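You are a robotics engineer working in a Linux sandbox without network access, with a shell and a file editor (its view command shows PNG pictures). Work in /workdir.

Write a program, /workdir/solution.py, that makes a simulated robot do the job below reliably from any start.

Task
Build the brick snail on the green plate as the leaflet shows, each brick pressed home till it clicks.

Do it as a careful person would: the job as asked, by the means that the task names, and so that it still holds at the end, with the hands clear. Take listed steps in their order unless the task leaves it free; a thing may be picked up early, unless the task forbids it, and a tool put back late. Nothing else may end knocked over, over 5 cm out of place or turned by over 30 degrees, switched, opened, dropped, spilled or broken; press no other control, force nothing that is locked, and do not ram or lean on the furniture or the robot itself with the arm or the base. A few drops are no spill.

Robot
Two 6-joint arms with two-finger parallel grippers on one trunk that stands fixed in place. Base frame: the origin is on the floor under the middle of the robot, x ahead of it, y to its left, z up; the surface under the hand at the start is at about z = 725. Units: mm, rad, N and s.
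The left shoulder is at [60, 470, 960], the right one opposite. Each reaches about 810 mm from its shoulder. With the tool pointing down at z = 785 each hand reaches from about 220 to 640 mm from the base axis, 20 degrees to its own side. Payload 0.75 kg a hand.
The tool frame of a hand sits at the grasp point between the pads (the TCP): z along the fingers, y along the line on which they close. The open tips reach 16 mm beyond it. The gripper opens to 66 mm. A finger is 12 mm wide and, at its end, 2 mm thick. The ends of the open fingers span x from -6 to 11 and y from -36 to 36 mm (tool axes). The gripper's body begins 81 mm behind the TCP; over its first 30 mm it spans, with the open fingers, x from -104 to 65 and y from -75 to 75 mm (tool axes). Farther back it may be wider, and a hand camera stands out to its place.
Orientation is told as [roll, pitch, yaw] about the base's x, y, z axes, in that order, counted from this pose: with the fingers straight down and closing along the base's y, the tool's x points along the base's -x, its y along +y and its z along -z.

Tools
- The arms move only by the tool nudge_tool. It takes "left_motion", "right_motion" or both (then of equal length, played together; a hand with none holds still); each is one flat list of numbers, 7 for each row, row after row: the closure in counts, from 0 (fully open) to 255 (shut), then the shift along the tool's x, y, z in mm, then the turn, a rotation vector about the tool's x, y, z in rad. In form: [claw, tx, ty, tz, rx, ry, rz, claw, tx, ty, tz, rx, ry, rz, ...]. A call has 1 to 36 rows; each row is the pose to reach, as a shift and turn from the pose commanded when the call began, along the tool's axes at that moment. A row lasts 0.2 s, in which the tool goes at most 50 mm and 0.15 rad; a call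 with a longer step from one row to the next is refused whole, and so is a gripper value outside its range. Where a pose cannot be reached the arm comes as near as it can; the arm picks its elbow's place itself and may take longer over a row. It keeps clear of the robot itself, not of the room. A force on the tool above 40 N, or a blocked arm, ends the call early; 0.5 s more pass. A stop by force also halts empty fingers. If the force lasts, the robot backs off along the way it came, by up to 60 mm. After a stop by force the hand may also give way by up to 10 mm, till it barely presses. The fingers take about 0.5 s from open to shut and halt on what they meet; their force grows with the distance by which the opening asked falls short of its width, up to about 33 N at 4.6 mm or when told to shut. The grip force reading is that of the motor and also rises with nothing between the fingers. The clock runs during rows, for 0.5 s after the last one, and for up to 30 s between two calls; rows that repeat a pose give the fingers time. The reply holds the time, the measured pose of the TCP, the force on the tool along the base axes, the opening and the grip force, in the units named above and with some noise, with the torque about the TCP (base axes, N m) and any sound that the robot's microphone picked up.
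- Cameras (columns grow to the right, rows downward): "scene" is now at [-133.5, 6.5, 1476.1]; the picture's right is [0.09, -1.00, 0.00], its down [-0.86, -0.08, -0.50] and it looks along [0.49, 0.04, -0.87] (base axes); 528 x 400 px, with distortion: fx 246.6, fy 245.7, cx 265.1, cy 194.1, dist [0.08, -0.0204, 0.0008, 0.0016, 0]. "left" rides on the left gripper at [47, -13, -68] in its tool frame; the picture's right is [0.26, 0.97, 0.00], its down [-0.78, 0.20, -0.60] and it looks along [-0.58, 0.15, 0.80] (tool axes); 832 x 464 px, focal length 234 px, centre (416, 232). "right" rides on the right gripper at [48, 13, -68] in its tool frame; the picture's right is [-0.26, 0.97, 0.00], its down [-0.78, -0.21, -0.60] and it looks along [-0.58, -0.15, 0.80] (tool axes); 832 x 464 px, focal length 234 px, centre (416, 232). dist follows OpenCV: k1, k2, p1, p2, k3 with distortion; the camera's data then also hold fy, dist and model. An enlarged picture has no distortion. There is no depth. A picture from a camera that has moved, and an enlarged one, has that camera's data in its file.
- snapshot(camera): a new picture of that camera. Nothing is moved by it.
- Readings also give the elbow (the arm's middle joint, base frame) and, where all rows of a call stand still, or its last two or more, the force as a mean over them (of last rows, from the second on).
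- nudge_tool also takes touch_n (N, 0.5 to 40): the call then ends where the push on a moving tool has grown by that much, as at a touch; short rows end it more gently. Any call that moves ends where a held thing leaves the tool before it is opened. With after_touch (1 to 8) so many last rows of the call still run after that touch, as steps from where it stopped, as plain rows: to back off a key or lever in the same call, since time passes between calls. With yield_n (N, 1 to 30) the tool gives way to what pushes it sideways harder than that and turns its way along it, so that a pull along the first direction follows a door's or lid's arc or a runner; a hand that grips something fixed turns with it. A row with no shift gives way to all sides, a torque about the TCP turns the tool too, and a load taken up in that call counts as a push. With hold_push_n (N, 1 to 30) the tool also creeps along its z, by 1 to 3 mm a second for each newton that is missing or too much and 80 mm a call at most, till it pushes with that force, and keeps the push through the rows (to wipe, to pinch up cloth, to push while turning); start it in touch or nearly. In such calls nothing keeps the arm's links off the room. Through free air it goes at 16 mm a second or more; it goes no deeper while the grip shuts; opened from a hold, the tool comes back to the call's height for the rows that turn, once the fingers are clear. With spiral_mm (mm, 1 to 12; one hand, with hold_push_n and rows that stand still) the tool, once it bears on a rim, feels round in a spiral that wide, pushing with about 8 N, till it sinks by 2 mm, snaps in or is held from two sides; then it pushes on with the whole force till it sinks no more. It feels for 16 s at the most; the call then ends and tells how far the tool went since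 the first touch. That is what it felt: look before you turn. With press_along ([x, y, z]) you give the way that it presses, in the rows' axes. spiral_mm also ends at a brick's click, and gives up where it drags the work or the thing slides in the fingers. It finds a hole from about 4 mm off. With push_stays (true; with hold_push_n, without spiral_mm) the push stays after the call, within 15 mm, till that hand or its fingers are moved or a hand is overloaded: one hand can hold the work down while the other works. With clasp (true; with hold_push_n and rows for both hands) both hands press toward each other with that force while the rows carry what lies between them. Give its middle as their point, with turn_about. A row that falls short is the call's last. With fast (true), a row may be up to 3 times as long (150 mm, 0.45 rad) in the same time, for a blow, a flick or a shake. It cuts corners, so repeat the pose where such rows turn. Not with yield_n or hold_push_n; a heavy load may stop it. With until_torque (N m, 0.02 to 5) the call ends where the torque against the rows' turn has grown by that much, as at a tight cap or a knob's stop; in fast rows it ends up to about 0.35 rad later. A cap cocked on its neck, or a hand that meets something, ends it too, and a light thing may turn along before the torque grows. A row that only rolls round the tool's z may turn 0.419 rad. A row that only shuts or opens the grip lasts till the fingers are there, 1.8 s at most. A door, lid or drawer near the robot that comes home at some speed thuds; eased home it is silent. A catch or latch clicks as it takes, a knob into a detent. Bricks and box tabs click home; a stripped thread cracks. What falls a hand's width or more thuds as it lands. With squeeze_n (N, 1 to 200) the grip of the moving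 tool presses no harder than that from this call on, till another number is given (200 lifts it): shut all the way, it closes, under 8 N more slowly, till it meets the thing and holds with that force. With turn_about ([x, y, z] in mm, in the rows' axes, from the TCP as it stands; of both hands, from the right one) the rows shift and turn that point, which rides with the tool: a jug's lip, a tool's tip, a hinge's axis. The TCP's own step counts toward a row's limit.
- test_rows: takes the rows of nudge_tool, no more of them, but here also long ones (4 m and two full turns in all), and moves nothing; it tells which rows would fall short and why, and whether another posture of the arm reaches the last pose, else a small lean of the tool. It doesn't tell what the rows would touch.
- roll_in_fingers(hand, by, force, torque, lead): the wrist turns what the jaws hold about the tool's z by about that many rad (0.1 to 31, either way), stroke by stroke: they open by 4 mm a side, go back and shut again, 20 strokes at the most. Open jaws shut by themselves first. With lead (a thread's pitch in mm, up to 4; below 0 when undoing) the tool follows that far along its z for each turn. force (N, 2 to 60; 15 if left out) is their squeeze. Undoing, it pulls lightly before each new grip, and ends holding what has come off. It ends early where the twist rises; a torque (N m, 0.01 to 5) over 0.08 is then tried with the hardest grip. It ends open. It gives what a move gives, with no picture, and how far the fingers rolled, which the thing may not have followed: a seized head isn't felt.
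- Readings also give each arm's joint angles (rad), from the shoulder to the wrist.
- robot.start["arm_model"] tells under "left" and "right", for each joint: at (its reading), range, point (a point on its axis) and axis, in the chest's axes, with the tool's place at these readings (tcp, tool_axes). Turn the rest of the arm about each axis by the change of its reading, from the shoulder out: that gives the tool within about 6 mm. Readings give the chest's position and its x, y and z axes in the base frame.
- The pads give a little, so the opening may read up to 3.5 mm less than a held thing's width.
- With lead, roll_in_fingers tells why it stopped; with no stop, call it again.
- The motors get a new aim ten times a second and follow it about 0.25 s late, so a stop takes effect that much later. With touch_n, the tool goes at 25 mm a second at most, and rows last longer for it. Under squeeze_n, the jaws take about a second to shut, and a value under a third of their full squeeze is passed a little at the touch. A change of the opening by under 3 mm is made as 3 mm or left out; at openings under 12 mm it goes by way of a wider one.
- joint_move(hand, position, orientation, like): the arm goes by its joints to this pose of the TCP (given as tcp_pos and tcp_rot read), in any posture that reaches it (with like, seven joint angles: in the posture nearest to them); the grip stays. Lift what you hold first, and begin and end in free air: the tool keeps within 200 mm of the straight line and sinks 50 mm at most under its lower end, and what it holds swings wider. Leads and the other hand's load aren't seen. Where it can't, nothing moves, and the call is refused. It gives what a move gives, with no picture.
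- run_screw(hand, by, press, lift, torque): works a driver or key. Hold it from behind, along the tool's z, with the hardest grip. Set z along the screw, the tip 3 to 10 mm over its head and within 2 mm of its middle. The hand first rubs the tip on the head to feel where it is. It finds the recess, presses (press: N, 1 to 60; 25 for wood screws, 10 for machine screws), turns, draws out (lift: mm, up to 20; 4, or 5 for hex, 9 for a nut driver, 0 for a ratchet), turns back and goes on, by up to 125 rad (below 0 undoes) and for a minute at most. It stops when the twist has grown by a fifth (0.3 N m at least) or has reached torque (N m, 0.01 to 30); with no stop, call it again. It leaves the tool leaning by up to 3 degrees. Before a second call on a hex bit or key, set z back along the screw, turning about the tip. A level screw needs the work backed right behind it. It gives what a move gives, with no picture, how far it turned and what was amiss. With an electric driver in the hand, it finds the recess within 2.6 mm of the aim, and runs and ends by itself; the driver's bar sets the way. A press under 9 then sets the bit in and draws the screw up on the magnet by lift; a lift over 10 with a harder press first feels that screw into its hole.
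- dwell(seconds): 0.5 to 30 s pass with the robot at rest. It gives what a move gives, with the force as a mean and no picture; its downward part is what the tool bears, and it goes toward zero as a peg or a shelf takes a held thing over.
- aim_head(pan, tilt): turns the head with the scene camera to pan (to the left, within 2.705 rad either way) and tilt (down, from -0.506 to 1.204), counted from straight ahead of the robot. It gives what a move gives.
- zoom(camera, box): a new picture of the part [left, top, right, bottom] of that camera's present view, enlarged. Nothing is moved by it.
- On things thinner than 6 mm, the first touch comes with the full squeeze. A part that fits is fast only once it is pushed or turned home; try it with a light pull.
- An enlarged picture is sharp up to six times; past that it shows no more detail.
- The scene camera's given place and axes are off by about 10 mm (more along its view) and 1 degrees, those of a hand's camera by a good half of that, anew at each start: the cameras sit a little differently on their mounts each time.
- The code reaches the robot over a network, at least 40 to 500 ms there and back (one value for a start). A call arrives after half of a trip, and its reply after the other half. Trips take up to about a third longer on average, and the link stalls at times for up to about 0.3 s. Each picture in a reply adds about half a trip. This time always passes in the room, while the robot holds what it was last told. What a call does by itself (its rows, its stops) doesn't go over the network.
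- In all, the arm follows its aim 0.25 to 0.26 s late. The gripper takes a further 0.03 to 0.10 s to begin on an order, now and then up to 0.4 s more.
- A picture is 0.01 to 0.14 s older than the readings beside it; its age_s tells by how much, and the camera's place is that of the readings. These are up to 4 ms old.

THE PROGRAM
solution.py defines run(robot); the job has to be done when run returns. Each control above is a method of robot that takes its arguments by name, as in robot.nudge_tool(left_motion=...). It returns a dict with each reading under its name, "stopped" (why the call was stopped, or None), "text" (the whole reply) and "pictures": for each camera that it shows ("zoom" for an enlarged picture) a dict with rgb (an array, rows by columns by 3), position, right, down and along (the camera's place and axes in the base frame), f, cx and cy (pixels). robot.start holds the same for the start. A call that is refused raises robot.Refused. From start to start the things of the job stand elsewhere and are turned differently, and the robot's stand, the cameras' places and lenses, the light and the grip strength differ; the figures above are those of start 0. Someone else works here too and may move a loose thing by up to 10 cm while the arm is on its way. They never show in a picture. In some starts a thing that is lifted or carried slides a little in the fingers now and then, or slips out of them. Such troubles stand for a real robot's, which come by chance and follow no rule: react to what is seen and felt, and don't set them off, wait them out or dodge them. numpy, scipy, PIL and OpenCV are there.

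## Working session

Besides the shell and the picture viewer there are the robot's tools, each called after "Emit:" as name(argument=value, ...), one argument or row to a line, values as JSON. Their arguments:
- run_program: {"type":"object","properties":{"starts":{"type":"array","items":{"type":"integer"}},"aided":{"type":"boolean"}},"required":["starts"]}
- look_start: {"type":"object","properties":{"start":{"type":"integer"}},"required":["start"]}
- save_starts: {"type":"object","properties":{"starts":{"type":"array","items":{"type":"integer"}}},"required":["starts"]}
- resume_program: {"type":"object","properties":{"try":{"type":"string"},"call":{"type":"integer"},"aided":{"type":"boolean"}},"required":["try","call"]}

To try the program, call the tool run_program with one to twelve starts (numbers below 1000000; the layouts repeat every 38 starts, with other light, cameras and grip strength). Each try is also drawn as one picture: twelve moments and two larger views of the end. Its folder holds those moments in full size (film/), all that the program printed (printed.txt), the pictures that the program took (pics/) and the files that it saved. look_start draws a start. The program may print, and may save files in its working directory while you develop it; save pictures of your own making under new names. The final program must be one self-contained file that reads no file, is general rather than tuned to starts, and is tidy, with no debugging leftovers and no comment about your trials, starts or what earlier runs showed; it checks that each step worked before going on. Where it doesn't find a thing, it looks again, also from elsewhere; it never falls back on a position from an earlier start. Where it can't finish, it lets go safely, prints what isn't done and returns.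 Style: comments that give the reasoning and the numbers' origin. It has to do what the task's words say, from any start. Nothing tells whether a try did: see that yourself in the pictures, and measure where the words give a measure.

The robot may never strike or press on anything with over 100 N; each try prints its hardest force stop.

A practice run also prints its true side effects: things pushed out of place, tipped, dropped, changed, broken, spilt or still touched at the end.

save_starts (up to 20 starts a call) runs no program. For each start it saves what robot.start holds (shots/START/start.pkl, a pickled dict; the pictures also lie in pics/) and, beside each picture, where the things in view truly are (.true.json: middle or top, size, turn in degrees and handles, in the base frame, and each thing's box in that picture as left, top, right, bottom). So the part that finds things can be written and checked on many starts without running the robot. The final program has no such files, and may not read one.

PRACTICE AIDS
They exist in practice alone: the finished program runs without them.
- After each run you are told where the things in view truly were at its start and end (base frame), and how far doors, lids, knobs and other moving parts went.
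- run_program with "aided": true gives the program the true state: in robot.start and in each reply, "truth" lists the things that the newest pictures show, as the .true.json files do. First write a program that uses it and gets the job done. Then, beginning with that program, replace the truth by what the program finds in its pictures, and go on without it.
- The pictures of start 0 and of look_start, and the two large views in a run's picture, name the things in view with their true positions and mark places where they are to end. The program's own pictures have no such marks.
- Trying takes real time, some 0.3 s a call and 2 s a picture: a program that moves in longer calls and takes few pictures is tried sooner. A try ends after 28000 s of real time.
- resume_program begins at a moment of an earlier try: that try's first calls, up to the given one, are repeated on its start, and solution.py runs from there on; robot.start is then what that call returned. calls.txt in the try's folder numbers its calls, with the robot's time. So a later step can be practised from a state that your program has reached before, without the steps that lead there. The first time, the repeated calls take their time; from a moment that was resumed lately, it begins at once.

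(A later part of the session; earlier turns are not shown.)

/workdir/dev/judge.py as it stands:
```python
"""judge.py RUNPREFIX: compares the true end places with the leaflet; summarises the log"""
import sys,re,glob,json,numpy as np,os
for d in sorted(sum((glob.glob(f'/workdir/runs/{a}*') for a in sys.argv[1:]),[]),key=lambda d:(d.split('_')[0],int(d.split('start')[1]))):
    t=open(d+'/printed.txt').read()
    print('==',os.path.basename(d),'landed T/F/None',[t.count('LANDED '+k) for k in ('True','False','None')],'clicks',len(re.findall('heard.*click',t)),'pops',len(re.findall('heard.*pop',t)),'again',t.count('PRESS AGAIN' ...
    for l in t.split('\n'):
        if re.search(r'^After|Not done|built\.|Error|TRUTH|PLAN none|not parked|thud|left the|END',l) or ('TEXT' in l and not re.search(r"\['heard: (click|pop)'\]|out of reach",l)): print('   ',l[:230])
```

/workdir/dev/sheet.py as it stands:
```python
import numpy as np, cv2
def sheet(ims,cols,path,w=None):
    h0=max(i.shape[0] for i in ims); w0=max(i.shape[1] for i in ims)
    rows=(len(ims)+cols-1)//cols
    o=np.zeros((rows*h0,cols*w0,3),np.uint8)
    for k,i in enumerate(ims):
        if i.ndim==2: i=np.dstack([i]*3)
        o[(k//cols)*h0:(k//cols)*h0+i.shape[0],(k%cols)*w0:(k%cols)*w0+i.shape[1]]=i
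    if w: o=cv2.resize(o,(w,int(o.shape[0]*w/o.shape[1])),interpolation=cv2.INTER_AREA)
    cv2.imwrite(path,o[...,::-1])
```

Emit:
run_program(
  starts=[38,39,40,41,42,43,44,57],
  aided=false,
)

```text
start 38: the program ran to its end; ended at 868 s after 785 calls; force stops 1, the hardest at 42 N; side effects: none; picture: runs/016_start38/film.png
truly, at the start (base frame, mm): green base plate middle [343.0, -115.0, 730.0], turned -167.0 degrees; yellow two-by-four brick middle [226.0, -302.0, 742.0], turned -80.0 degrees; yellow two-by-four brick middle [267.0, 310.0, 737.0], turned 5.0 degrees; red two-by-four brick middle [356.0, 299.0, 737.0], turned 178.0 degrees; orange two-by-two sloped brick middle [291.0, -343.0, 742.0], turned -83.0 degrees; orange two-by-two sloped brick middle [402.0, 117.0, 742.0], turned -90.0 degrees; red two-by-two building tile middle [285.0, -277.0, 733.0], turned -82.0 degrees; yellow two-by-two brick middle [334.0, 114.0, 742.0], turned 96.0 degrees; yellow two-by-two brick middle [235.0, -381.0, 742.0], turned 97.0 degrees; black round brick middle [382.0, 206.0, 742.0], turned -92.0 degrees; black round brick middle [417.0, 202.0, 742.0], turned 36.0 degrees; grey brick tray middle [300.0, -315.0, 732.0], turned -83.0 degrees; white brick tray middle [345.0, 147.0, 732.0], turned -88.0 degrees; brick snail leaflet middle [707.0, -209.0, 858.0], turned -86.0 degrees
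truly, at the end (base frame, mm): green base plate middle [334.0, -120.0, 730.0], turned -170.0 degrees; yellow two-by-four brick middle [366.0, -114.0, 743.0], turned -170.0 degrees; yellow two-by-four brick middle [303.0, -126.0, 743.0], turned 10.0 degrees; red two-by-four brick middle [319.0, -123.0, 762.0], turned 10.0 degrees; orange two-by-two sloped brick middle [303.0, -125.0, 782.0], turned -170.0 degrees; orange two-by-two sloped brick middle [334.0, -120.0, 782.0], turned 10.0 degrees; red two-by-two building tile middle [319.0, -123.0, 792.0], turned -80.0 degrees; yellow two-by-two brick middle [382.0, -111.0, 782.0], turned 100.0 degrees; yellow two-by-two brick middle [382.0, -111.0, 762.0], turned 100.0 degrees; black round brick middle [388.0, -102.0, 801.0], turned 9.0 degrees; black round brick middle [391.0, -117.0, 801.0], turned 137.0 degrees; grey brick tray middle [300.0, -315.0, 732.0], turned -83.0 degrees; white brick tray middle [345.0, 147.0, 732.0], turned -88.0 degrees
 854s]      push 35 [ 324.69 -121.88  811.72] 34.1 0.0
[774 855s]      push 38 [ 324.79 -121.88  811.73] 34.4 0.0
[775 856s] TEXT ['stopped in row 2 (right hand): the force on the tool passed its limit at 42 N (the readings are from after the stop); the commanded pose is now the measured one']
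[775 856s]      push 45 [ 324.39 -122.07  811.83] 0.2 0.0
The snail is built.
[784 868s] END real 1314

start 39: the program ran to its end; ended at 807 s after 574 calls; force stops 1, the hardest at 43 N; side effects: none; picture: runs/016_start39/film.png
truly, at the start (base frame, mm): green base plate middle [312.0, -26.0, 730.0], turned -24.0 degrees; yellow two-by-four brick middle [289.0, -239.0, 742.0], turned -90.0 degrees; yellow two-by-four brick middle [409.0, 371.0, 737.0], turned -45.0 degrees; red two-by-four brick middle [311.0, 379.0, 737.0], turned -23.0 degrees; orange two-by-two sloped brick middle [346.0, -292.0, 742.0], turned -93.0 degrees; orange two-by-two sloped brick middle [482.0, 285.0, 737.0], turned -42.0 degrees; red two-by-two building tile middle [352.0, -225.0, 733.0], turned -92.0 degrees; yellow two-by-two brick middle [301.0, 177.0, 742.0], turned 92.0 degrees; yellow two-by-two brick middle [284.0, -319.0, 742.0], turned 87.0 degrees; black round brick middle [283.0, 220.0, 742.0], turned -149.0 degrees; black round brick middle [250.0, 356.0, 737.0], turned -140.0 degrees; white brick tray middle [314.0, 209.0, 732.0], turned -92.0 degrees; grey brick tray middle [360.0, -265.0, 732.0], turned -93.0 degrees; brick snail leaflet middle [716.0, -72.0, 858.0], turned -86.0 degrees
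truly, at the end (base frame, mm): green base plate middle [313.0, -27.0, 730.0], turned -24.0 degrees; yellow two-by-four brick middle [342.0, -40.0, 743.0], turned -24.0 degrees; yellow two-by-four brick middle [284.0, -14.0, 743.0], turned -24.0 degrees; red two-by-four brick middle [327.0, -33.0, 762.0], turned -24.0 degrees; orange two-by-two sloped brick middle [342.0, -40.0, 781.0], turned -24.0 degrees; orange two-by-two sloped brick middle [313.0, -27.0, 781.0], turned 156.0 degrees; red two-by-two building tile middle [327.0, -33.0, 792.0], turned 66.0 degrees; yellow two-by-two brick middle [269.0, -7.0, 762.0], turned 66.0 degrees; yellow two-by-two brick middle [269.0, -7.0, 782.0], turned 156.0 degrees; black round brick middle [258.0, -12.0, 801.0], turned 96.0 degrees; black round brick middle [265.0, 3.0, 801.0], turned 105.0 degrees; grey brick tray middle [360.0, -265.0, 732.0], turned -93.0 degrees; white brick tray middle [314.0, 209.0, 732.0], turned -92.0 degrees
 0.0
[561 785s]      push 35 [329.4  -36.76 810.99] 29.7 0.0
[562 787s]      push 38 [329.41 -36.67 810.98] 35.6 0.0
[563 788s] TEXT ['stopped in row 2 (right hand): the force on the tool passed its limit at 43 N (the readings are from after the stop); the commanded pose is now the measured one']
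[563 788s]      push 45 [329.65 -35.97 811.37] 0.4 0.0
The snail is built.
[573 806s] END real 1213

start 40: the program ran to its end; ended at 840 s after 633 calls; force stops 0; side effects: none; picture: runs/016_start40/film.png
truly, at the start (base frame, mm): green base plate middle [446.0, 74.0, 730.0], turned 174.0 degrees; yellow two-by-four brick middle [326.0, -139.0, 742.0], turned -86.0 degrees; yellow two-by-four brick middle [417.0, 460.0, 737.0], turned 6.0 degrees; red two-by-four brick middle [316.0, 448.0, 737.0], turned 177.0 degrees; orange two-by-two sloped brick middle [386.0, -188.0, 742.0], turned -89.0 degrees; orange two-by-two sloped brick middle [547.0, 365.0, 737.0], turned 43.0 degrees; red two-by-two building tile middle [388.0, -121.0, 733.0], turned -88.0 degrees; yellow two-by-two brick middle [384.0, 264.0, 742.0], turned 92.0 degrees; yellow two-by-two brick middle [326.0, -219.0, 742.0], turned 91.0 degrees; black round brick middle [478.0, 436.0, 737.0], turned 91.0 degrees; black round brick middle [314.0, 312.0, 742.0], turned -76.0 degrees; white brick tray middle [397.0, 296.0, 732.0], turned -92.0 degrees; grey brick tray middle [398.0, -160.0, 732.0], turned -89.0 degrees
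truly, at the end (base frame, mm): green base plate middle [443.0, 79.0, 730.0], turned 173.0 degrees; yellow two-by-four brick middle [412.0, 83.0, 743.0], turned 173.0 degrees; yellow two-by-four brick middle [475.0, 75.0, 743.0], turned -7.0 degrees; red two-by-four brick middle [459.0, 77.0, 762.0], turned 173.0 degrees; orange two-by-two sloped brick middle [443.0, 79.0, 782.0], turned 173.0 degrees; orange two-by-two sloped brick middle [475.0, 75.0, 781.0], turned -7.0 degrees; red two-by-two building tile middle [459.0, 77.0, 792.0], turned -97.0 degrees; yellow two-by-two brick middle [396.0, 85.0, 762.0], turned 83.0 degrees; yellow two-by-two brick middle [396.0, 85.0, 781.0], turned 83.0 degrees; black round brick middle [389.0, 94.0, 801.0], turned -6.0 degrees; black round brick middle [387.0, 78.0, 801.0], turned -172.0 degrees; white brick tray middle [397.0, 296.0, 732.0], turned -92.0 degrees; grey brick tray middle [398.0, -161.0, 732.0], turned -89.0 degrees
0.    0.  ] 6.2 14.4
[622 823s]   sight 0.57 0.75 REL [-0.03  0.13 -0.23  0.11 -0.01  0.  ] F 6.2 plate [445.2  83.4 725.    0.1  -0.2 173.5] H [-1.   0.2 23.2]
[622 823s]   LANDED True
[623 825s]      push 3 [ 0.05 -0.08 -0.31 -0.03 -0.17  0.  ] 3.4 14.4
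[627 829s]   inspect 0.75 0.74 [ 0.05 -0.02  0.39  0.16 -0.04 -0.  ]
[627 829s] BUILT 10 home 10
The snail is built.
[632 840s] END real 1199

start 41: the program ran to its end; ended at 848 s after 763 calls; force stops 0; side effects: snail is still touched; picture: runs/016_start41/film.png
truly, at the start (base frame, mm): green base plate middle [404.0, 14.0, 730.0], turned 154.0 degrees; yellow two-by-four brick middle [317.0, -196.0, 742.0], turned -85.0 degrees; yellow two-by-four brick middle [428.0, 313.0, 742.0], turned 10.0 degrees; red two-by-four brick middle [324.0, 421.0, 737.0], turned -17.0 degrees; orange two-by-two sloped brick middle [379.0, -243.0, 742.0], turned -88.0 degrees; orange two-by-two sloped brick middle [451.0, 211.0, 742.0], turned -96.0 degrees; red two-by-two building tile middle [379.0, -176.0, 733.0], turned -87.0 degrees; yellow two-by-two brick middle [382.0, 216.0, 742.0], turned 89.0 degrees; yellow two-by-two brick middle [319.0, -276.0, 742.0], turned 92.0 degrees; black round brick middle [485.0, 288.0, 742.0], turned -140.0 degrees; black round brick middle [348.0, 310.0, 742.0], turned 8.0 degrees; grey brick tray middle [390.0, -216.0, 732.0], turned -88.0 degrees; white brick tray middle [396.0, 248.0, 732.0], turned -95.0 degrees
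truly, at the end (base frame, mm): green base plate middle [396.0, 3.0, 730.0], turned 159.0 degrees; yellow two-by-four brick middle [366.0, 15.0, 743.0], turned 159.0 degrees; yellow two-by-four brick middle [426.0, -8.0, 743.0], turned -21.0 degrees; red two-by-four brick middle [411.0, -2.0, 762.0], turned -21.0 degrees; orange two-by-two sloped brick middle [396.0, 3.0, 782.0], turned 159.0 degrees; orange two-by-two sloped brick middle [426.0, -8.0, 781.0], turned -21.0 degrees; red two-by-two building tile middle [411.0, -2.0, 792.0], turned -111.0 degrees; yellow two-by-two brick middle [351.0, 20.0, 762.0], turned 69.0 degrees; yellow two-by-two brick middle [351.0, 20.0, 781.0], turned 69.0 degrees; black round brick middle [390.0, -100.0, 733.0], turned 122.0 degrees; black round brick middle [284.0, 466.0, 986.0], turned 25.0 degrees; white brick tray middle [396.0, 248.0, 732.0], turned -95.0 degrees; grey brick tray middle [391.0, -215.0, 732.0], turned -88.0 degrees
3.]), 14.8), ('right', array([ 301., -470., 1000.]), 65.9)]
After 8 bricks: the held brick can't be made out
[757 836s] TRUTH at trouble [('left', array([269., -28., 768.]), 14.8), ('right', array([ 301., -470., 1000.]), 65.9)]
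After 8 bricks: the held brick can't be made out
Not done: black round, black round
The left hand is not clear: the held brick can't be made out
[762 847s] END real 1436

start 42: the program ran to its end; ended at 549 s after 522 calls; force stops 0; side effects: none; picture: runs/016_start42/film.png
truly, at the start (base frame, mm): green base plate middle [319.0, 79.0, 730.0], turned 129.0 degrees; yellow two-by-four brick middle [313.0, -147.0, 742.0], turned -78.0 degrees; yellow two-by-four brick middle [426.0, 356.0, 742.0], turned 66.0 degrees; red two-by-four brick middle [301.0, 488.0, 737.0], turned -79.0 degrees; orange two-by-two sloped brick middle [380.0, -187.0, 742.0], turned -81.0 degrees; orange two-by-two sloped brick middle [549.0, 434.0, 737.0], turned 16.0 degrees; red two-by-two building tile middle [372.0, -121.0, 733.0], turned -80.0 degrees; yellow two-by-two brick middle [389.0, 282.0, 742.0], turned 94.0 degrees; yellow two-by-two brick middle [325.0, -227.0, 742.0], turned 99.0 degrees; black round brick middle [269.0, 346.0, 737.0], turned 42.0 degrees; black round brick middle [424.0, 442.0, 737.0], turned -157.0 degrees; grey brick tray middle [388.0, -159.0, 732.0], turned -81.0 degrees; white brick tray middle [400.0, 315.0, 732.0], turned -90.0 degrees; brick snail leaflet middle [739.0, 117.0, 858.0], turned -70.0 degrees
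truly, at the end (base frame, mm): green base plate middle [313.0, 94.0, 730.0], turned 130.0 degrees; yellow two-by-four brick middle [292.0, 118.0, 743.0], turned -50.0 degrees; yellow two-by-four brick middle [333.0, 69.0, 743.0], turned -50.0 degrees; red two-by-four brick middle [323.0, 81.0, 762.0], turned 130.0 degrees; orange two-by-two sloped brick middle [313.0, 94.0, 782.0], turned 130.0 degrees; orange two-by-two sloped brick middle [333.0, 69.0, 782.0], turned -50.0 degrees; red two-by-two building tile middle [323.0, 82.0, 792.0], turned -140.0 degrees; yellow two-by-two brick middle [282.0, 131.0, 762.0], turned 40.0 degrees; yellow two-by-two brick middle [282.0, 131.0, 782.0], turned 40.0 degrees; black round brick middle [283.0, 142.0, 801.0], turned -99.0 degrees; black round brick middle [271.0, 132.0, 801.0], turned 64.0 degrees; white brick tray middle [400.0, 315.0, 732.0], turned -90.0 degrees; grey brick tray middle [388.0, -159.0, 732.0], turned -81.0 degrees
 LANDED True
[510 534s] TEXT ['heard: click']
[510 534s]      push 13 [ 0.79  0.   -0.31 -0.22 -0.51  0.  ] 9.5 14.3
[511 535s]      push 3 [ 2.23 -0.2  -0.27 -0.2  -0.81 -0.  ] 6.6 14.3
[512 536s]      push 3 [ 2.17 -0.24 -0.18 -0.15 -0.8   0.  ] 4.7 14.3
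[516 539s]   inspect 0.78 0.71 [ 0.03 -0.05  0.4   0.29 -0.02 -0.  ]
[516 539s] BUILT 10 home 10
The snail is built.
[521 549s] END real 796

start 43: the program ran to its end; ended at 712 s after 676 calls; force stops 1, the hardest at 41 N; side effects: none; picture: runs/016_start43/film.png
truly, at the start (base frame, mm): green base plate middle [429.0, -43.0, 730.0], turned -15.0 degrees; yellow two-by-four brick middle [293.0, -219.0, 742.0], turned -101.0 degrees; yellow two-by-four brick middle [392.0, 272.0, 742.0], turned -88.0 degrees; red two-by-four brick middle [322.0, 394.0, 737.0], turned 49.0 degrees; orange two-by-two sloped brick middle [338.0, -282.0, 742.0], turned -105.0 degrees; orange two-by-two sloped brick middle [543.0, 184.0, 737.0], turned 77.0 degrees; red two-by-two building tile middle [357.0, -218.0, 733.0], turned -103.0 degrees; yellow two-by-two brick middle [387.0, 191.0, 742.0], turned 93.0 degrees; yellow two-by-two brick middle [272.0, -297.0, 742.0], turned 75.0 degrees; black round brick middle [344.0, 237.0, 742.0], turned -88.0 degrees; black round brick middle [425.0, 372.0, 737.0], turned -99.0 degrees; grey brick tray middle [357.0, -259.0, 732.0], turned -105.0 degrees; white brick tray middle [398.0, 223.0, 732.0], turned -91.0 degrees; brick snail leaflet middle [731.0, -64.0, 858.0], turned -89.0 degrees
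truly, at the end (base frame, mm): green base plate middle [432.0, -40.0, 730.0], turned -18.0 degrees; yellow two-by-four brick middle [462.0, -49.0, 743.0], turned -18.0 degrees; yellow two-by-four brick middle [401.0, -30.0, 743.0], turned -18.0 degrees; red two-by-four brick middle [447.0, -45.0, 762.0], turned 162.0 degrees; orange two-by-two sloped brick middle [462.0, -49.0, 781.0], turned -18.0 degrees; orange two-by-two sloped brick middle [432.0, -39.0, 782.0], turned 162.0 degrees; red two-by-two building tile middle [447.0, -44.0, 792.0], turned -18.0 degrees; yellow two-by-two brick middle [386.0, -25.0, 782.0], turned 72.0 degrees; yellow two-by-two brick middle [386.0, -25.0, 762.0], turned 162.0 degrees; black round brick middle [376.0, -30.0, 801.0], turned -16.0 degrees; black round brick middle [381.0, -14.0, 801.0], turned 153.0 degrees; grey brick tray middle [357.0, -259.0, 732.0], turned -105.0 degrees; white brick tray middle [398.0, 223.0, 732.0], turned -91.0 degrees
0.0
[663 694s]      push 35 [433.08 -39.86 810.57] 35.3 0.0
[664 695s]      push 38 [433.08 -39.96 810.56] 36.7 0.0
[665 697s] TEXT ['stopped in row 2 (right hand): the force on the tool passed its limit at 41 N (the readings are from after the stop); the commanded pose is now the measured one']
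[665 697s]      push 45 [432.8  -41.46 811.49] -0.4 0.0
The snail is built.
[675 712s] END real 1106

start 44: the program ran to its end; ended at 864 s after 655 calls; force stops 0; side effects: none; picture: runs/016_start44/film.png
truly, at the start (base frame, mm): green base plate middle [382.0, -72.0, 730.0], turned 87.0 degrees; yellow two-by-four brick middle [309.0, -314.0, 742.0], turned -67.0 degrees; yellow two-by-four brick middle [319.0, 321.0, 737.0], turned 47.0 degrees; red two-by-four brick middle [406.0, 306.0, 737.0], turned 138.0 degrees; orange two-by-two sloped brick middle [382.0, -341.0, 742.0], turned -70.0 degrees; orange two-by-two sloped brick middle [551.0, 183.0, 737.0], turned 50.0 degrees; red two-by-two building tile middle [362.0, -277.0, 733.0], turned -69.0 degrees; yellow two-by-two brick middle [382.0, 118.0, 742.0], turned 97.0 degrees; yellow two-by-two brick middle [335.0, -390.0, 742.0], turned 109.0 degrees; black round brick middle [445.0, 228.0, 742.0], turned -59.0 degrees; black round brick middle [445.0, 182.0, 742.0], turned 131.0 degrees; white brick tray middle [392.0, 151.0, 732.0], turned -87.0 degrees; grey brick tray middle [385.0, -311.0, 732.0], turned -70.0 degrees
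truly, at the end (base frame, mm): green base plate middle [380.0, -76.0, 730.0], turned 86.0 degrees; yellow two-by-four brick middle [382.0, -44.0, 743.0], turned -94.0 degrees; yellow two-by-four brick middle [378.0, -108.0, 743.0], turned 86.0 degrees; red two-by-four brick middle [381.0, -60.0, 762.0], turned 86.0 degrees; orange two-by-two sloped brick middle [382.0, -44.0, 781.0], turned 86.0 degrees; orange two-by-two sloped brick middle [380.0, -76.0, 781.0], turned -94.0 degrees; red two-by-two building tile middle [381.0, -60.0, 792.0], turned -4.0 degrees; yellow two-by-two brick middle [377.0, -124.0, 782.0], turned 176.0 degrees; yellow two-by-two brick middle [377.0, -124.0, 762.0], turned 176.0 degrees; black round brick middle [385.0, -132.0, 801.0], turned -62.0 degrees; black round brick middle [369.0, -131.0, 801.0], turned 126.0 degrees; grey brick tray middle [385.0, -311.0, 732.0], turned -70.0 degrees; white brick tray middle [392.0, 151.0, 732.0], turned -87.0 degrees
379.1 -67.  725.3  -0.4   0.3 -93.2] H [-0.6 -0.1 22.9]
[643 846s]   LANDED True
[644 848s] TEXT ['heard: click']
[644 848s]      push 13 [ 1.13 -0.2   0.26  0.03 -0.4  -0.  ] 11.7 14.4
[645 850s]      push 3 [ 1.12 -0.24  0.17 -0.09 -0.4  -0.  ] 5.7 14.4
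[649 854s]   inspect 0.72 0.75 [ 0.05  0.01  0.25 -0.06  0.19 -0.  ]
[649 854s] BUILT 10 home 10
The snail is built.
[654 863s] END real 1230

start 57: the program ran to its end; ended at 602 s after 582 calls; force stops 0; side effects: none; picture: runs/016_start57/film.png
truly, at the start (base frame, mm): green base plate middle [389.0, 26.0, 730.0], turned -132.0 degrees; yellow two-by-four brick middle [336.0, -174.0, 742.0], turned -109.0 degrees; yellow two-by-four brick middle [325.0, 332.0, 742.0], turned 169.0 degrees; red two-by-four brick middle [418.0, 420.0, 737.0], turned -30.0 degrees; orange two-by-two sloped brick middle [373.0, -242.0, 742.0], turned -112.0 degrees; orange two-by-two sloped brick middle [618.0, 312.0, 737.0], turned -58.0 degrees; red two-by-two building tile middle [400.0, -181.0, 733.0], turned -111.0 degrees; yellow two-by-two brick middle [389.0, 232.0, 742.0], turned 94.0 degrees; yellow two-by-two brick middle [305.0, -249.0, 742.0], turned 68.0 degrees; black round brick middle [448.0, 292.0, 742.0], turned -117.0 degrees; black round brick middle [430.0, 252.0, 742.0], turned 48.0 degrees; white brick tray middle [400.0, 265.0, 732.0], turned -90.0 degrees; grey brick tray middle [394.0, -222.0, 732.0], turned -112.0 degrees; brick snail leaflet middle [778.0, -31.0, 858.0], turned -85.0 degrees
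truly, at the end (base frame, mm): green base plate middle [389.0, 29.0, 730.0], turned -135.0 degrees; yellow two-by-four brick middle [366.0, 6.0, 743.0], turned -135.0 degrees; yellow two-by-four brick middle [412.0, 51.0, 743.0], turned 45.0 degrees; red two-by-four brick middle [400.0, 40.0, 762.0], turned -135.0 degrees; orange two-by-two sloped brick middle [389.0, 29.0, 782.0], turned -135.0 degrees; orange two-by-two sloped brick middle [412.0, 51.0, 782.0], turned 45.0 degrees; red two-by-two building tile middle [400.0, 40.0, 792.0], turned 45.0 degrees; yellow two-by-two brick middle [355.0, -5.0, 762.0], turned -45.0 degrees; yellow two-by-two brick middle [355.0, -5.0, 782.0], turned 45.0 degrees; black round brick middle [344.0, -5.0, 801.0], turned -163.0 degrees; black round brick middle [355.0, -17.0, 801.0], turned 2.0 degrees; white brick tray middle [400.0, 265.0, 732.0], turned -90.0 degrees; grey brick tray middle [399.0, -223.0, 732.0], turned -112.0 degrees
] 4.5 14.3
[574 592s] TEXT ['heard: click']
[574 592s]      push 17 [-0.1  -1.3  -0.9  -0.1   0.16  0.  ] 15.0 14.3
[575 593s]      push 4 [-0.19 -1.26 -0.7  -0.2   0.17  0.  ] 10.0 14.3
[576 594s]      push 3 [-0.33 -1.69 -0.6  -0.2   0.17  0.  ] 0.3 14.3
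[580 597s]   inspect 0.70 0.74 [ 0.07 -0.01 -0.04  0.04  0.33  0.  ]
[580 597s] BUILT 10 home 10
The snail is built.
[581 601s] END real 931
```

```bash
cd /workdir; python dev/judge.py 016 | cut -c1-170; for s in 38 39 43; do echo == $s; grep -E 'BUILT|heard|AGAIN' runs/016_start$s/printed.txt | sed -e 's/TEXT//' -e 's/Step(kind=//' | cut -c1-40 | tr '\n' ' '; echo; done
```

```text
== 016_start38 landed T/F/None [10, 2, 0] clicks 9 pops 0 again 4 relays 6 missed 0
    [87 107s] PLAN none long yellow [('square', 'yellow', [343.0, 117.0, 727.0], 0.8), ('square', 'yellow', [244.0, -389.0, 728.0], 0.68), ('square', 'yellow', [238.0, -3
    [101 136s] PLAN none long yellow [('square', 'yellow', [244.0, -389.0, 728.0], 0.68), ('square', 'yellow', [238.0, -321.0, 727.0], 0.49), ('square', 'yellow', [336.0,
    After 1 bricks: none is to be had
    [101 136s] TRUTH at trouble [('left', array([ 302.,  470., 1004.]), 45.5), ('right', array([ 422., -299.,  901.]), 65.9)]
    [111 145s] PLAN none long yellow [('square', 'yellow', [337.0, 116.0, 726.0], 0.8), ('square', 'yellow', [239.0, -383.0, 728.0], 0.69), ('square', 'yellow', [232.0, -
    [124 178s] PLAN none long yellow [('square', 'yellow', [232.0, -316.0, 727.0], 0.49), ('square', 'yellow', [335.0, 112.0, 727.0], 0.77), ('square', 'yellow', [222.0, 
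    After 1 bricks: none is to be had
    [124 178s] TRUTH at trouble [('left', array([ 299.,  470., 1006.]), 65.9), ('right', array([ 421., -302.,  899.]), 65.9)]
    [775 856s] TEXT ['stopped in row 2 (right hand): the force on the tool passed its limit at 42 N (the readings are from after the stop); the commanded pose is now the 
    The snail is built.
    [784 868s] END real 1314 
== 016_start39 landed T/F/None [10, 2, 0] clicks 9 pops 0 again 4 relays 0 missed 1
    [563 788s] TEXT ['stopped in row 2 (right hand): the force on the tool passed its limit at 43 N (the readings are from after the stop); the commanded pose is now the 
    The snail is built.
    [573 806s] END real 1213 
== 016_start40 landed T/F/None [10, 6, 0] clicks 10 pops 0 again 0 relays 5 missed 1
    The snail is built.
    [632 840s] END real 1199 
== 016_start41 landed T/F/None [9, 12, 0] clicks 8 pops 0 again 0 relays 5 missed 1
    After 8 bricks: it isn't on its seat
    [591 660s] TRUTH at trouble [('left', array([353.,  53., 854.]), 65.9), ('right', array([ 297., -470., 1002.]), 45.5)]
    After 8 bricks: the held brick can't be made out
    [753 830s] TRUTH at trouble [('left', array([358.,  12., 834.]), 14.8), ('right', array([ 301., -470., 1000.]), 65.9)]
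    After 8 bricks: the held brick can't be made out
    [755 834s] TRUTH at trouble [('left', array([270., -17., 773.]), 14.8), ('right', array([ 301., -470., 1000.]), 65.9)]
    After 8 bricks: the held brick can't be made out
    [757 836s] TRUTH at trouble [('left', array([269., -28., 768.]), 14.8), ('right', array([ 301., -470., 1000.]), 65.9)]
    After 8 bricks: the held brick can't be made out
    Not done: black round, black round
    [762 847s] END real 1436 
== 016_start42 landed T/F/None [10, 2, 0] clicks 10 pops 0 again 0 relays 3 missed 0
    The snail is built.
    [521 549s] END real 796 
== 016_start43 landed T/F/None [9, 5, 0] clicks 9 pops 0 again 4 relays 3 missed 1
    [665 697s] TEXT ['stopped in row 2 (right hand): the force on the tool passed its limit at 41 N (the readings are from after the stop); the commanded pose is now the 
    The snail is built.
    [675 712s] END real 1106 
== 016_start44 landed T/F/None [10, 6, 0] clicks 10 pops 0 again 0 relays 6 missed 0
    The snail is built.
    [654 863s] END real 1230 
== 016_start57 landed T/F/None [10, 8, 0] clicks 10 pops 0 again 0 relays 1 missed 0
    The snail is built.
    [581 601s] END real 931 
== 38
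[81 101s]  ['heard: click'] [87 107s] BUILT 1 home 1 [206 249s]  ['heard: click'] [214 256s] BUILT 2 home 2 [276 326s]  ['heard: click'] [283 333s] BUILT 3 home 3 [313 363s]  ['heard: click'] [319 368s] BUILT 4 home 4 [382 437s]  ['heard: click'] [388 443s] BUILT 5 home 5 [420 472s]  ['heard: click'] [426 479s] BUILT 6 home 6 [461 512s]  ['heard: click'] [467 518s] BUILT 7 home 7 [546 596s]  ['heard: click'] [552 601s] BUILT 8 home 8 [608 669s]  ['heard: click'] [614 675s] BUILT 9 home 9 [689 760s] BUILT 10 home 9 [689 760s] PRESS AGAIN 'round', colour=' [710 783s] PRESS AGAIN 'round', colour=' [733 807s] PRESS AGAIN 'round', colour=' [756 833s] PRESS AGAIN 'tile', colour='r 
== 39
[59 95s]  ['heard: click'] [66 103s] BUILT 1 home 1 [123 177s]  ['heard: click'] [129 183s] BUILT 2 home 2 [162 228s]  ['heard: click'] [168 234s] BUILT 3 home 3 [220 304s]  ['heard: click'] [226 310s] BUILT 4 home 4 [259 359s]  ['heard: click'] [265 366s] BUILT 5 home 5 [301 419s]  ['heard: click'] [307 426s] BUILT 6 home 6 [340 475s]  ['heard: click'] [346 481s] BUILT 7 home 7 [380 531s]  ['heard: click'] [387 540s] BUILT 8 home 8 [422 589s]  ['heard: click'] [428 596s] BUILT 9 home 9 [476 660s] BUILT 10 home 9 [476 660s] PRESS AGAIN 'round', colour=' [497 690s] PRESS AGAIN 'round', colour=' [519 720s] PRESS AGAIN 'round', colour=' [542 752s] PRESS AGAIN 'tile', colour='r 
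== 43
[73 83s]  ['heard: click'] [80 89s] BUILT 1 home 1 [118 129s]  ['heard: click'] [125 136s] BUILT 2 home 2 [189 206s]  ['heard: click'] [196 213s] BUILT 3 home 3 [233 254s]  ['heard: click'] [240 261s] BUILT 4 home 4 [320 344s]  ['heard: click'] [326 349s] BUILT 5 home 5 [371 390s]  ['heard: click'] [377 396s] BUILT 6 home 6 [410 428s]  ['heard: click'] [416 434s] BUILT 7 home 7 [451 472s]  ['heard: click'] [457 477s] BUILT 8 home 8 [487 509s]  ['heard: click'] [493 514s] BUILT 9 home 9 [584 605s] BUILT 10 home 9 [584 605s] PRESS AGAIN 'round', colour=' [604 626s] PRESS AGAIN 'round', colour=' [625 650s] PRESS AGAIN 'round', colour=' [647 673s] PRESS AGAIN 'tile', colour='r 
```

```bash
cd /workdir; awk '/BUILT 8/{p=1} p' runs/016_start41/printed.txt | cut -c1-175 | head -90
```

```text
[515 583s] BUILT 8 home 8
[515 583s] PLAN round black left cost 0.0 at [502. 284. 727.] lean [ 0. -0.] yaw -0 spot None real 836
[517 588s]   spy 0.70 [-4.1  8.4  0.3  0.   0.  -0. ]
[520 591s]   spy 0.74 [-0.3 -0.4  2.8  0.   0.   0. ]
[527 598s]   feel 0.70 round [-0.1  0.2  3.3 -0.  -0.  -0. ]
[527 598s]   fetched True 14.4 0.74 [-0.1  0.2  3.3 -0.  -0.  -0. ]
[530 603s]   feel 0.71 round [ 0.1 -0.1 -2.8 -0.  -0.1 -0. ]
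[530 603s]   sight 0.71 0.78 REL [-1.3  -8.8  37.46  0.23 -0.46  0.  ] F 0.5 plate [397.6  24.  725.6  -0.5  -0.9 154.4] H [-0.   0.  24.5]
[530 603s]   slant [-0.39 -0.22]
[533 609s]   sight 0.69 0.75 REL [-12.84  -5.21  27.85   0.15   1.14  -0.  ] F 1.8 plate [397.8  24.3 725.3  -0.3  -1.3 154.4] H [-0.   0.  24.5]
[536 611s]   sight 0.70 0.75 REL [-10.91  -3.72  27.2   -0.19   0.3    0.  ] F 2.0 plate [397.8  24.3 725.4  -0.3  -1.3 154.4] H [-0.   0.  24.5]
[538 613s]   sight 0.68 0.75 REL [-4.46 -3.11 14.82 -0.15  0.27  0.  ] F 3.1 plate [397.9  23.9 725.6  -0.3  -1.3 154.4] H [-0.   0.  24.5]
[540 615s]   sight 0.67 0.75 REL [-1.99 -2.12  8.96 -0.15  0.22  0.  ] F 2.2 plate [397.5  23.9 725.4  -0.4  -1.3 154.5] H [-0.   0.  24.5]
[542 616s]   sight 0.65 0.75 REL [-0.49 -0.76  6.76 -0.16  0.22  0.  ] F 4.1 plate [397.7  24.1 725.4  -0.4  -1.3 154.4] H [-0.   0.  24.5]
[544 617s]   sight 0.66 0.75 REL [ 0.37 -0.73  5.3  -0.15  0.19  0.  ] F 2.6 plate [397.9  24.  725.3  -0.4  -1.3 154.4] H [-0.   0.  24.5]
[546 619s]   sight 0.64 0.75 REL [ 0.58 -0.65  4.91 -0.2   0.17  0.  ] F 4.1 plate [397.9  24.  725.3  -0.4  -1.3 154.5] H [-0.   0.  24.5]
[548 620s]   sight 0.63 0.76 REL [ 0.59 -0.62  4.87 -0.26  0.19  0.  ] F 4.4 plate [397.8  23.9 725.3  -0.4  -1.2 154.4] H [-0.   0.  24.5]
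[548 620s]   LANDED False
[549 620s]   sight 0.65 0.76 REL [ 0.61 -0.63  4.88 -0.25  0.2   0.  ] F 4.4 plate [397.9  23.9 725.3  -0.4  -1.3 154.4] H [-0.   0.  24.5]
[551 622s]   sight 0.67 0.75 REL [ 1.04  1.26 12.7  -0.08  0.24  0.  ] F -4.0 plate [397.5  23.8 725.1  -0.3  -1.2 154.4] H [-0.   0.  24.5]
[551 622s]   CAUGHT False
[551 622s]   slant [0.   0.45]
[554 625s]   sight 0.68 0.74 REL [-3.6   9.05 26.89 -0.01  0.56  0.  ] F 3.7 plate [398.   24.2 726.   -0.3  -1.3 154.5] H [-0.   0.  24.5]
[556 627s]   sight 0.64 0.75 REL [ 0.24  3.65 13.21 -0.08  0.42  0.  ] F 2.9 plate [397.7  24.2 725.6  -0.3  -1.3 154.5] H [-0.   0.  24.5]
[558 629s]   sight 0.66 0.75 REL [ 0.7   2.34 10.98 -0.11  0.4   0.  ] F 2.2 plate [397.5  23.9 725.6  -0.3  -1.2 154.5] H [-0.   0.  24.5]
[560 630s]   sight 0.65 0.75 REL [-0.52  1.68  7.86 -0.02  0.52  0.  ] F 3.2 plate [397.6  23.9 725.3  -0.3  -1.3 154.5] H [-0.   0.  24.5]
[562 632s]   sight 0.64 0.75 REL [-0.55  0.61  5.6  -0.04  0.53  0.  ] F 2.5 plate [397.9  24.  725.5  -0.4  -1.2 154.5] H [-0.   0.  24.5]
[564 633s]   sight 0.66 0.76 REL [-0.45  0.54  4.91 -0.03  0.56  0.  ] F 5.5 plate [397.8  23.7 725.6  -0.4  -1.2 154.5] H [-0.   0.  24.5]
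[566 634s]   sight 0.64 0.75 REL [-0.44  0.57  4.84  0.02  0.72  0.  ] F 11.3 plate [397.8  23.8 725.6  -0.3  -1.2 154.5] H [-0.1  0.  24.4]
[568 637s]      push 17 [-0.8   0.53  4.56  0.07  0.96 -0.  ] 16.5 14.4
[569 637s]   sight 0.65 0.75 REL [-0.48  0.57  4.88  0.12  0.78  0.  ] F 16.5 plate [397.9  23.8 725.2  -0.4  -1.3 154.4] H [-0.1  0.  24.5]
[569 637s]   LANDED True
[570 638s]      push 13 [-0.73  0.7   4.94  0.16  0.94 -0.  ] 15.2 14.4
[571 639s]      push 17 [-0.73  0.69  4.97  0.39  1.01 -0.  ] 13.2 14.4
[572 640s]      push 22 [-0.96  0.6   4.87  0.39  1.11 -0.  ] 22.0 14.4
[573 642s]      push 8 [-0.12  0.13  3.42  0.27  0.72 -0.  ] 3.4 14.4
[574 642s]   sight 0.65 0.75 REL [-0.13  0.02  3.57  0.28  0.62  0.  ] F 3.4 plate [397.7  23.8 725.5  -0.4  -1.2 154.3] H [-0.1  0.  24.4]
[576 643s]   sight 0.67 0.75 REL [-0.1   0.01  3.89 -0.07  3.96  0.  ] F -5.3 plate [395.4  26.3 729.9   4.2  -2.3 154.2] H [-0.1  0.  24.4]
[579 647s]   CAUGHT True
[580 648s]      push 13 [-0.06  0.18  4.    0.04  3.96  0.  ] 14.5 14.4
[581 649s]      push 17 [-0.07  0.14  4.02  0.16  4.08  0.  ] 13.1 14.4
[582 651s]      push 22 [-0.21 -0.    4.04  0.16  4.3   0.  ] 19.4 14.4
[583 652s]      push 27 [-0.31 -0.09  4.04  0.05  4.36  0.  ] 25.9 14.4
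[584 653s]      push 31 [-0.43 -0.09  3.75  0.16  4.36  0.  ] 28.7 14.4
[585 654s]      push 11 [-0.25  0.09  3.64  0.16  4.25  0.  ] 16.8 14.4
[586 655s]      push 5 [-0.21  0.37  3.65  0.16  4.36  0.  ] 9.3 14.4
[587 656s]      push 3 [-0.12  0.41  3.64  0.16  4.36  0.  ] 2.0 14.4
[591 660s]   inspect 0.37 0.73 None
After 8 bricks: it isn't on its seat
[591 660s] TRUTH at trouble [('left', array([353.,  53., 854.]), 65.9), ('right', array([ 297., -470., 1002.]), 45.5)]
[601 671s] SURVEY [401.9  19.1 725.    0.    0.  154.2] [('rob', 363, 306, 727, 0.68)]
[601 671s] PLAN round black left cost 0.0 at [363. 306. 727.] lean [ 0. -0.] yaw -0 spot None real 996
[603 681s]   spy 0.68 [-3.2  5.5 -0.   0.   0.   0. ]
[606 684s]   spy 0.76 [-0.2  0.5  2.8  0.   0.  -0. ]
[612 690s]   feel 0.78 round [-0.1  0.   1.  -0.1 -0.1 -0. ]
[612 690s]   fetched True 14.4 0.78 [-0.1  0.   1.  -0.1 -0.1 -0. ]
[614 695s]   sight 0.60 0.76 REL [-3.26 -1.85 40.4   0.43 -0.75  0.  ] F 0.0 plate [400.8  23.  725.4  -0.7  -1.  154. ] H [ 0.   0.1 24. ]
[614 695s]   slant [0.   0.45]
[617 700s]   sight 0.62 0.74 REL [-2.7   6.77 25.39 -0.27  0.23 -0.  ] F 2.4 plate [400.6  22.9 725.5  -0.5  -1.  154. ] H [-0.   0.1 24. ]
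[619 701s]   sight 0.61 0.74 REL [-2.99  9.19 25.39  0.57  1.49 -0.  ] F 16.9 plate [401.1  23.1 725.5  -0.6  -1.  154.1] H [-0.   0.1 24. ]
[622 703s]   feel 0.65 round [-0.   1.9  1.4  7.1 -0.1 -0. ]
[622 703s]   sight 0.66 0.74 REL [-3.79 10.29 24.42  8.67  2.67 -0.  ] F 26.0 plate [401.3  23.2 725.8  -0.6  -1.  154.1] H [-1.9  0.2 22.6]
[625 706s]   feel 0.55 round [ 0.8 -6.6 -1.9  6.9  0.1 -0. ]
[625 706s]   sight 0.55 0.70 REL [  3.45 -16.58  -8.91  14.17   1.3   -0.  ] F 13.8 plate [400.6  22.4 725.4  -0.7  -0.9 154.2] H [ 4.4 -0.6 25.3]
[628 710s]   feel 0.52 round [-0.  -0.1  0.3 -0.1 -0.   0. ]
[628 710s]   sight 0.52 0.22 REL [ 7.02 -7.03 -7.67 13.21 -0.22 -0.  ] F 0.7 plate [400.6  22.4 725.4  -0.7  -0.9 154.2] H [ 4.6 -0.6 25.1]
[628 710s]   LANDED False
[630 710s]   feel 0.51 round [ 0.   0.  -0.5  0.   0.  -0. ]
[630 710s]   sight 0.51 0.20 REL [ 7.05 -6.9  -8.16 13.23 -0.22 -0.  ] F 0.7 plate [400.6  22.4 725.4  -0.7  -0.9 154.2] H [ 4.4 -0.6 25.6]
[634 715s]   feel 0.53 round [-0.2  0.  -0.1 -0.1  0.1  0. ]
[634 715s]   sight 0.53 0.22 REL [ 9.26 -7.31  3.07 12.92 -0.49 -0.  ] F -3.9 plate [400.6  22.4 725.4  -0.7  -0.9 154.2] H [ 4.4 -0.4 25.6]
[634 715s]   CAUGHT None
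[637 718s]   feel 0.51 round [ 0.   0.  -0.1  0.1  0.  -0. ]
[637 718s]   sight 0.52 0.78 REL [-2.94 -4.68 42.53 -4.95 -0.52 -0.  ] F -0.3 plate [397.9  21.  725.4   0.9   4.7 156.6] H [ 4.3 -0.4 25.7]
[637 718s]   slant [-0.39 -0.22]
[641 723s]   feel 0.50 round [-0.   0.  -0.1  0.   0.1 -0. ]
[641 723s]   sight 0.51 0.47 REL [-9.32 -7.32 20.72 -0.09 -0.04 -0.  ] F 2.3 plate [397.9  21.  725.4   0.9   4.7 156.6] H [ 4.3 -0.4 25.9]
[641 723s]   LANDED False
[643 723s]   feel 0.50 round [-0.  -0.  -0.2  0.   0.2  0. ]
[643 723s]   sight 0.50 0.47 REL [-9.35 -7.32 20.53 -0.05  0.11 -0.  ] F 2.3 plate [397.9  21.  725.4   0.9   4.7 156.6] H [ 4.3 -0.4 26. ]
[647 728s]   feel 0.50 round [-0.1  0.1  0.7 -0.   0.1  0. ]
[647 728s]   sight 0.50 0.49 REL [-4.68 -7.09 29.02 -0.71 -0.55 -0.  ] F -3.2 plate [397.9  21.  725.4   0.9   4.7 156.6] H [ 4.4 -0.3 25.4]
[647 728s]   CAUGHT None
[650 731s]   feel 0.53 round [-0.1 -0.1 -0.7  0.1  0.1  0. ]
[650 731s]   sight 0.53 0.85 REL [ 0.68  0.06 41.31 -2.44 -0.62  0.  ] F -0.1 plate [398.2  23.3 725.7   0.1   1.8 156.4] H [ 4.3 -0.2 26.1]
[650 731s]   slant [0.45 0.  ]
[654 737s]   feel 0.52 round [-0.1  0.   0.3 -0.1  0.1  0. ]
[654 737s]   sight 0.52 0.52 REL [ 9.06 -5.07 21.05 -0.   -0.43  0.  ] F 0.5 plate [398.   22.2 725.4  -0.1   1.2 156.3] H [ 4.3 -0.1 25.8]
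[657 740s]   feel 0.53 round [ 0.   0.1  0.6  0.  -0.1  0. ]
[657 740s]   sight 0.53 0.58 REL [ 1.91 -0.72 17.07  1.01 -0.07  0.  ] F 2.6 plate [398.   22.4 725.2  -0.2   0.1 156.4] H [ 4.4 -0.2 25.2]
```

```bash
cd /workdir; cat dev/show.py; python dev/show.py 016_start41 569 574 576 591; for s in 38 39 43; do echo == $s; awk '/BUILT 9/{p=1} /PRESS AGAIN/{p=0} p' runs/016_start$s/printed.txt | cut -c1-110 | tail -24 | head -17; done
```

```text
"""show.py run n1 n2 ... [crop=x0,y0,x1,y1] [cols=2] [w=1400]"""
import pickle,sys,numpy as np,cv2
from sheet import sheet
opt=dict(a.split('=') for a in sys.argv[1:] if '=' in a); ims=[]; L=None
for a in sys.argv[1:]:
    if '=' in a: continue
    if 'start' in a: L=[e for e in pickle.load(open(f'/workdir/runs/{a}/log.pkl','rb')) if e['control']=='look']; continue
    e=min(L,key=lambda e:abs(e['n']-int(a))); im=cv2.imdecode(e['png'],1)[...,::-1]
    if 'gamma' in opt: im=(255*(im/255.)**float(opt['gamma'])).astype(np.uint8)
    if 'crop' in opt: x0,y0,x1,y1=map(int,opt['crop'].split(',')); im=im[y0:y1,x0:x1]
    im=np.ascontiguousarray(im); cv2.putText(im,str(e['n']),(5,18),0,0.6,(0,255,255),2); ims.append(im)
sheet(ims,int(opt.get('cols',2)),'/workdir/pics/show.png',int(opt.get('w',1300)))
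== 38
[661 736s]   sight 0.80 0.73 REL [ 1.19  5.21 15.46 -0.3  -0.11 -0.  ] F 3.1 plate [ 333.5 -119.   724.9    0.
[663 737s]   sight 0.74 0.72 REL [-1.27  2.54  9.   -0.38 -0.05 -0.  ] F 2.7 plate [ 333.  -119.   725.3    0.
[665 738s]   sight 0.72 0.72 REL [-0.06  0.58  7.73 -0.43 -0.05 -0.  ] F 2.2 plate [ 333.5 -119.1  725.3    0.
[667 740s]   sight 0.72 0.72 REL [ 0.04  0.69  5.42 -0.37 -0.1  -0.  ] F 2.9 plate [ 333.5 -119.2  725.1    0.
[669 741s]   sight 0.65 0.72 REL [-0.36 -0.24  4.37 -0.45 -0.04 -0.  ] F 1.0 plate [ 333.4 -119.   725.1    0.
[671 743s]      push 9 [-0.38 -0.36  0.85 -0.29 -0.05  0.  ] 4.4 14.4
[672 743s]   sight 0.67 0.72 REL [ 0.11  0.1  -0.25 -0.51  0.04  0.  ] F 4.4 plate [ 332.5 -120.7  725.2    0.
[672 743s]   LANDED True
[673 745s]      push 13 [-0.    0.19 -0.48 -0.48  0.23  0.  ] 14.4 14.4
[674 746s]      push 17 [ 0.05  0.18 -0.48 -0.49  0.12  0.  ] 16.7 14.4
[675 747s]      push 22 [-0.02  0.09 -0.58 -0.48  0.23  0.  ] 20.6 14.4
[676 748s]      push 7 [-0.02  0.09 -0.58 -0.48  0.23  0.  ] 13.3 14.4
[677 749s]      push 4 [-0.4  -0.07 -0.47 -0.53  0.35  0.  ] 1.0 14.4
[678 749s]   sight 0.68 0.72 REL [ 0.01  0.07 -0.44 -0.66  0.3   0.  ] F 1.0 plate [ 331.9 -121.6  725.     0.
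[678 749s]   CAUGHT True
[679 750s]      push 13 [-0.27  0.68 -0.39 -0.51  0.5   0.  ] 10.3 14.4
[680 751s]      push 17 [-0.01  0.73 -0.8  -0.52  0.38  0.  ] 19.6 14.4
== 39
[449 629s]   sight 0.71 0.72 REL [ 0.49  4.65 14.68 -0.11  0.42 -0.  ] F 2.1 plate [318.1 -28.2 726.1  -0.1  -
[451 631s]   sight 0.61 0.72 REL [ 0.97  1.4   9.51 -0.2   0.32  0.  ] F 3.0 plate [318.1 -28.2 726.2  -0.1  -
[453 633s]   sight 0.58 0.72 REL [ 0.13  1.24  8.09 -0.09  0.44  0.  ] F 3.0 plate [318.2 -28.1 726.   -0.1  -
[455 635s]   sight 0.57 0.73 REL [-0.32  0.17  4.   -0.12  0.41  0.  ] F 3.3 plate [318.2 -28.3 726.   -0.1  -
[457 638s]      push 7 [ 1.17 -0.74 -0.17 -0.09  0.25  0.  ] 5.7 14.4
[458 638s]   sight 0.51 0.72 REL [-0.1   0.15 -0.29 -0.33  0.02  0.  ] F 5.7 plate [317.1 -26.4 726.   -0.1  -
[458 638s]   LANDED True
[459 640s]      push 13 [-0.6   0.61 -0.22 -0.21  0.07  0.  ] 13.7 14.4
[460 641s]      push 17 [-0.69  0.57 -0.42 -0.21  0.07  0.  ] 17.1 14.4
[461 643s]      push 22 [-0.69  0.57 -0.42 -0.21  0.07  0.  ] 19.9 14.4
[462 644s]      push 7 [-0.56  0.64 -0.65 -0.35 -0.15  0.  ] 11.9 14.4
[463 645s]      push 3 [-0.51  0.78 -0.75 -0.35 -0.15  0.  ] 3.6 14.4
[465 645s]   feel 0.56 round [ 0.2 -0.2  0.7  0.   0.   0. ]
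[465 645s]   sight 0.56 0.72 REL [ 0.13 -0.04 -0.07 -0.38 -0.04  0.  ] F 3.6 plate [316.9 -26.5 726.1   0.   -
[465 645s]   CAUGHT True
[466 648s]      push 13 [-0.62  0.45 -0.26 -0.31  0.08  0.  ] 10.2 14.4
[467 650s]      push 17 [-0.54  0.04 -0.56 -0.31  0.09  0.  ] 17.9 14.4
== 43
[557 582s]   sight 0.72 0.75 REL [0.69 0.56 8.3  0.46 0.02 0.  ] F 2.2 plate [420.1 -34.7 724.7  -0.3   0.1 16
[559 583s]   sight 0.72 0.76 REL [-0.4   0.55  4.72  0.39  0.03  0.  ] F 1.6 plate [420.3 -34.3 724.7  -0.3   
[561 584s]   sight 0.70 0.76 REL [-0.34  0.61  4.5   0.41  0.04  0.  ] F 1.7 plate [420.2 -34.3 724.7  -0.3   
[563 585s]   sight 0.69 0.77 REL [-0.38  0.6   4.51  0.41  0.03  0.  ] F 1.6 plate [420.2 -34.3 724.7  -0.3   
[565 587s]      push 8 [-1.34 -1.92  2.21  0.02  0.06  0.  ] 4.8 14.3
[566 587s]   sight 0.71 0.76 REL [0.18 0.26 0.57 0.2  0.21 0.  ] F 4.8 plate [421.3 -33.6 724.5  -0.2   0.2 16
[566 587s]   LANDED True
[567 589s]      push 13 [0.02 0.   0.38 0.09 0.17 0.  ] 13.3 14.3
[568 590s]      push 17 [0.05 0.   0.18 0.09 0.11 0.  ] 16.5 14.3
[569 591s]      push 22 [ 0.05  0.   -0.02  0.09  0.11  0.  ] 19.9 14.3
[570 592s]      push 7 [-0.01  0.05 -0.02  0.21  0.23  0.  ] 11.3 14.3
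[571 593s]      push 3 [ 0.09  0.08 -0.02  0.21  0.23  0.  ] 9.5 14.3
[572 594s]      push 3 [0.14 0.08 0.09 0.21 0.11 0.  ] 1.9 14.3
[573 594s]   sight 0.71 0.77 REL [ 0.09  0.19 -0.1   0.35  0.07  0.  ] F 1.9 plate [421.6 -33.5 724.8  -0.2   
[573 594s]   CAUGHT True
[574 595s]      push 13 [ 0.15  0.01 -0.17  0.24  0.06  0.  ] 11.6 14.3
[575 596s]      push 17 [ 0.06 -0.07 -0.38  0.12  0.06  0.  ] 12.3 14.3
```

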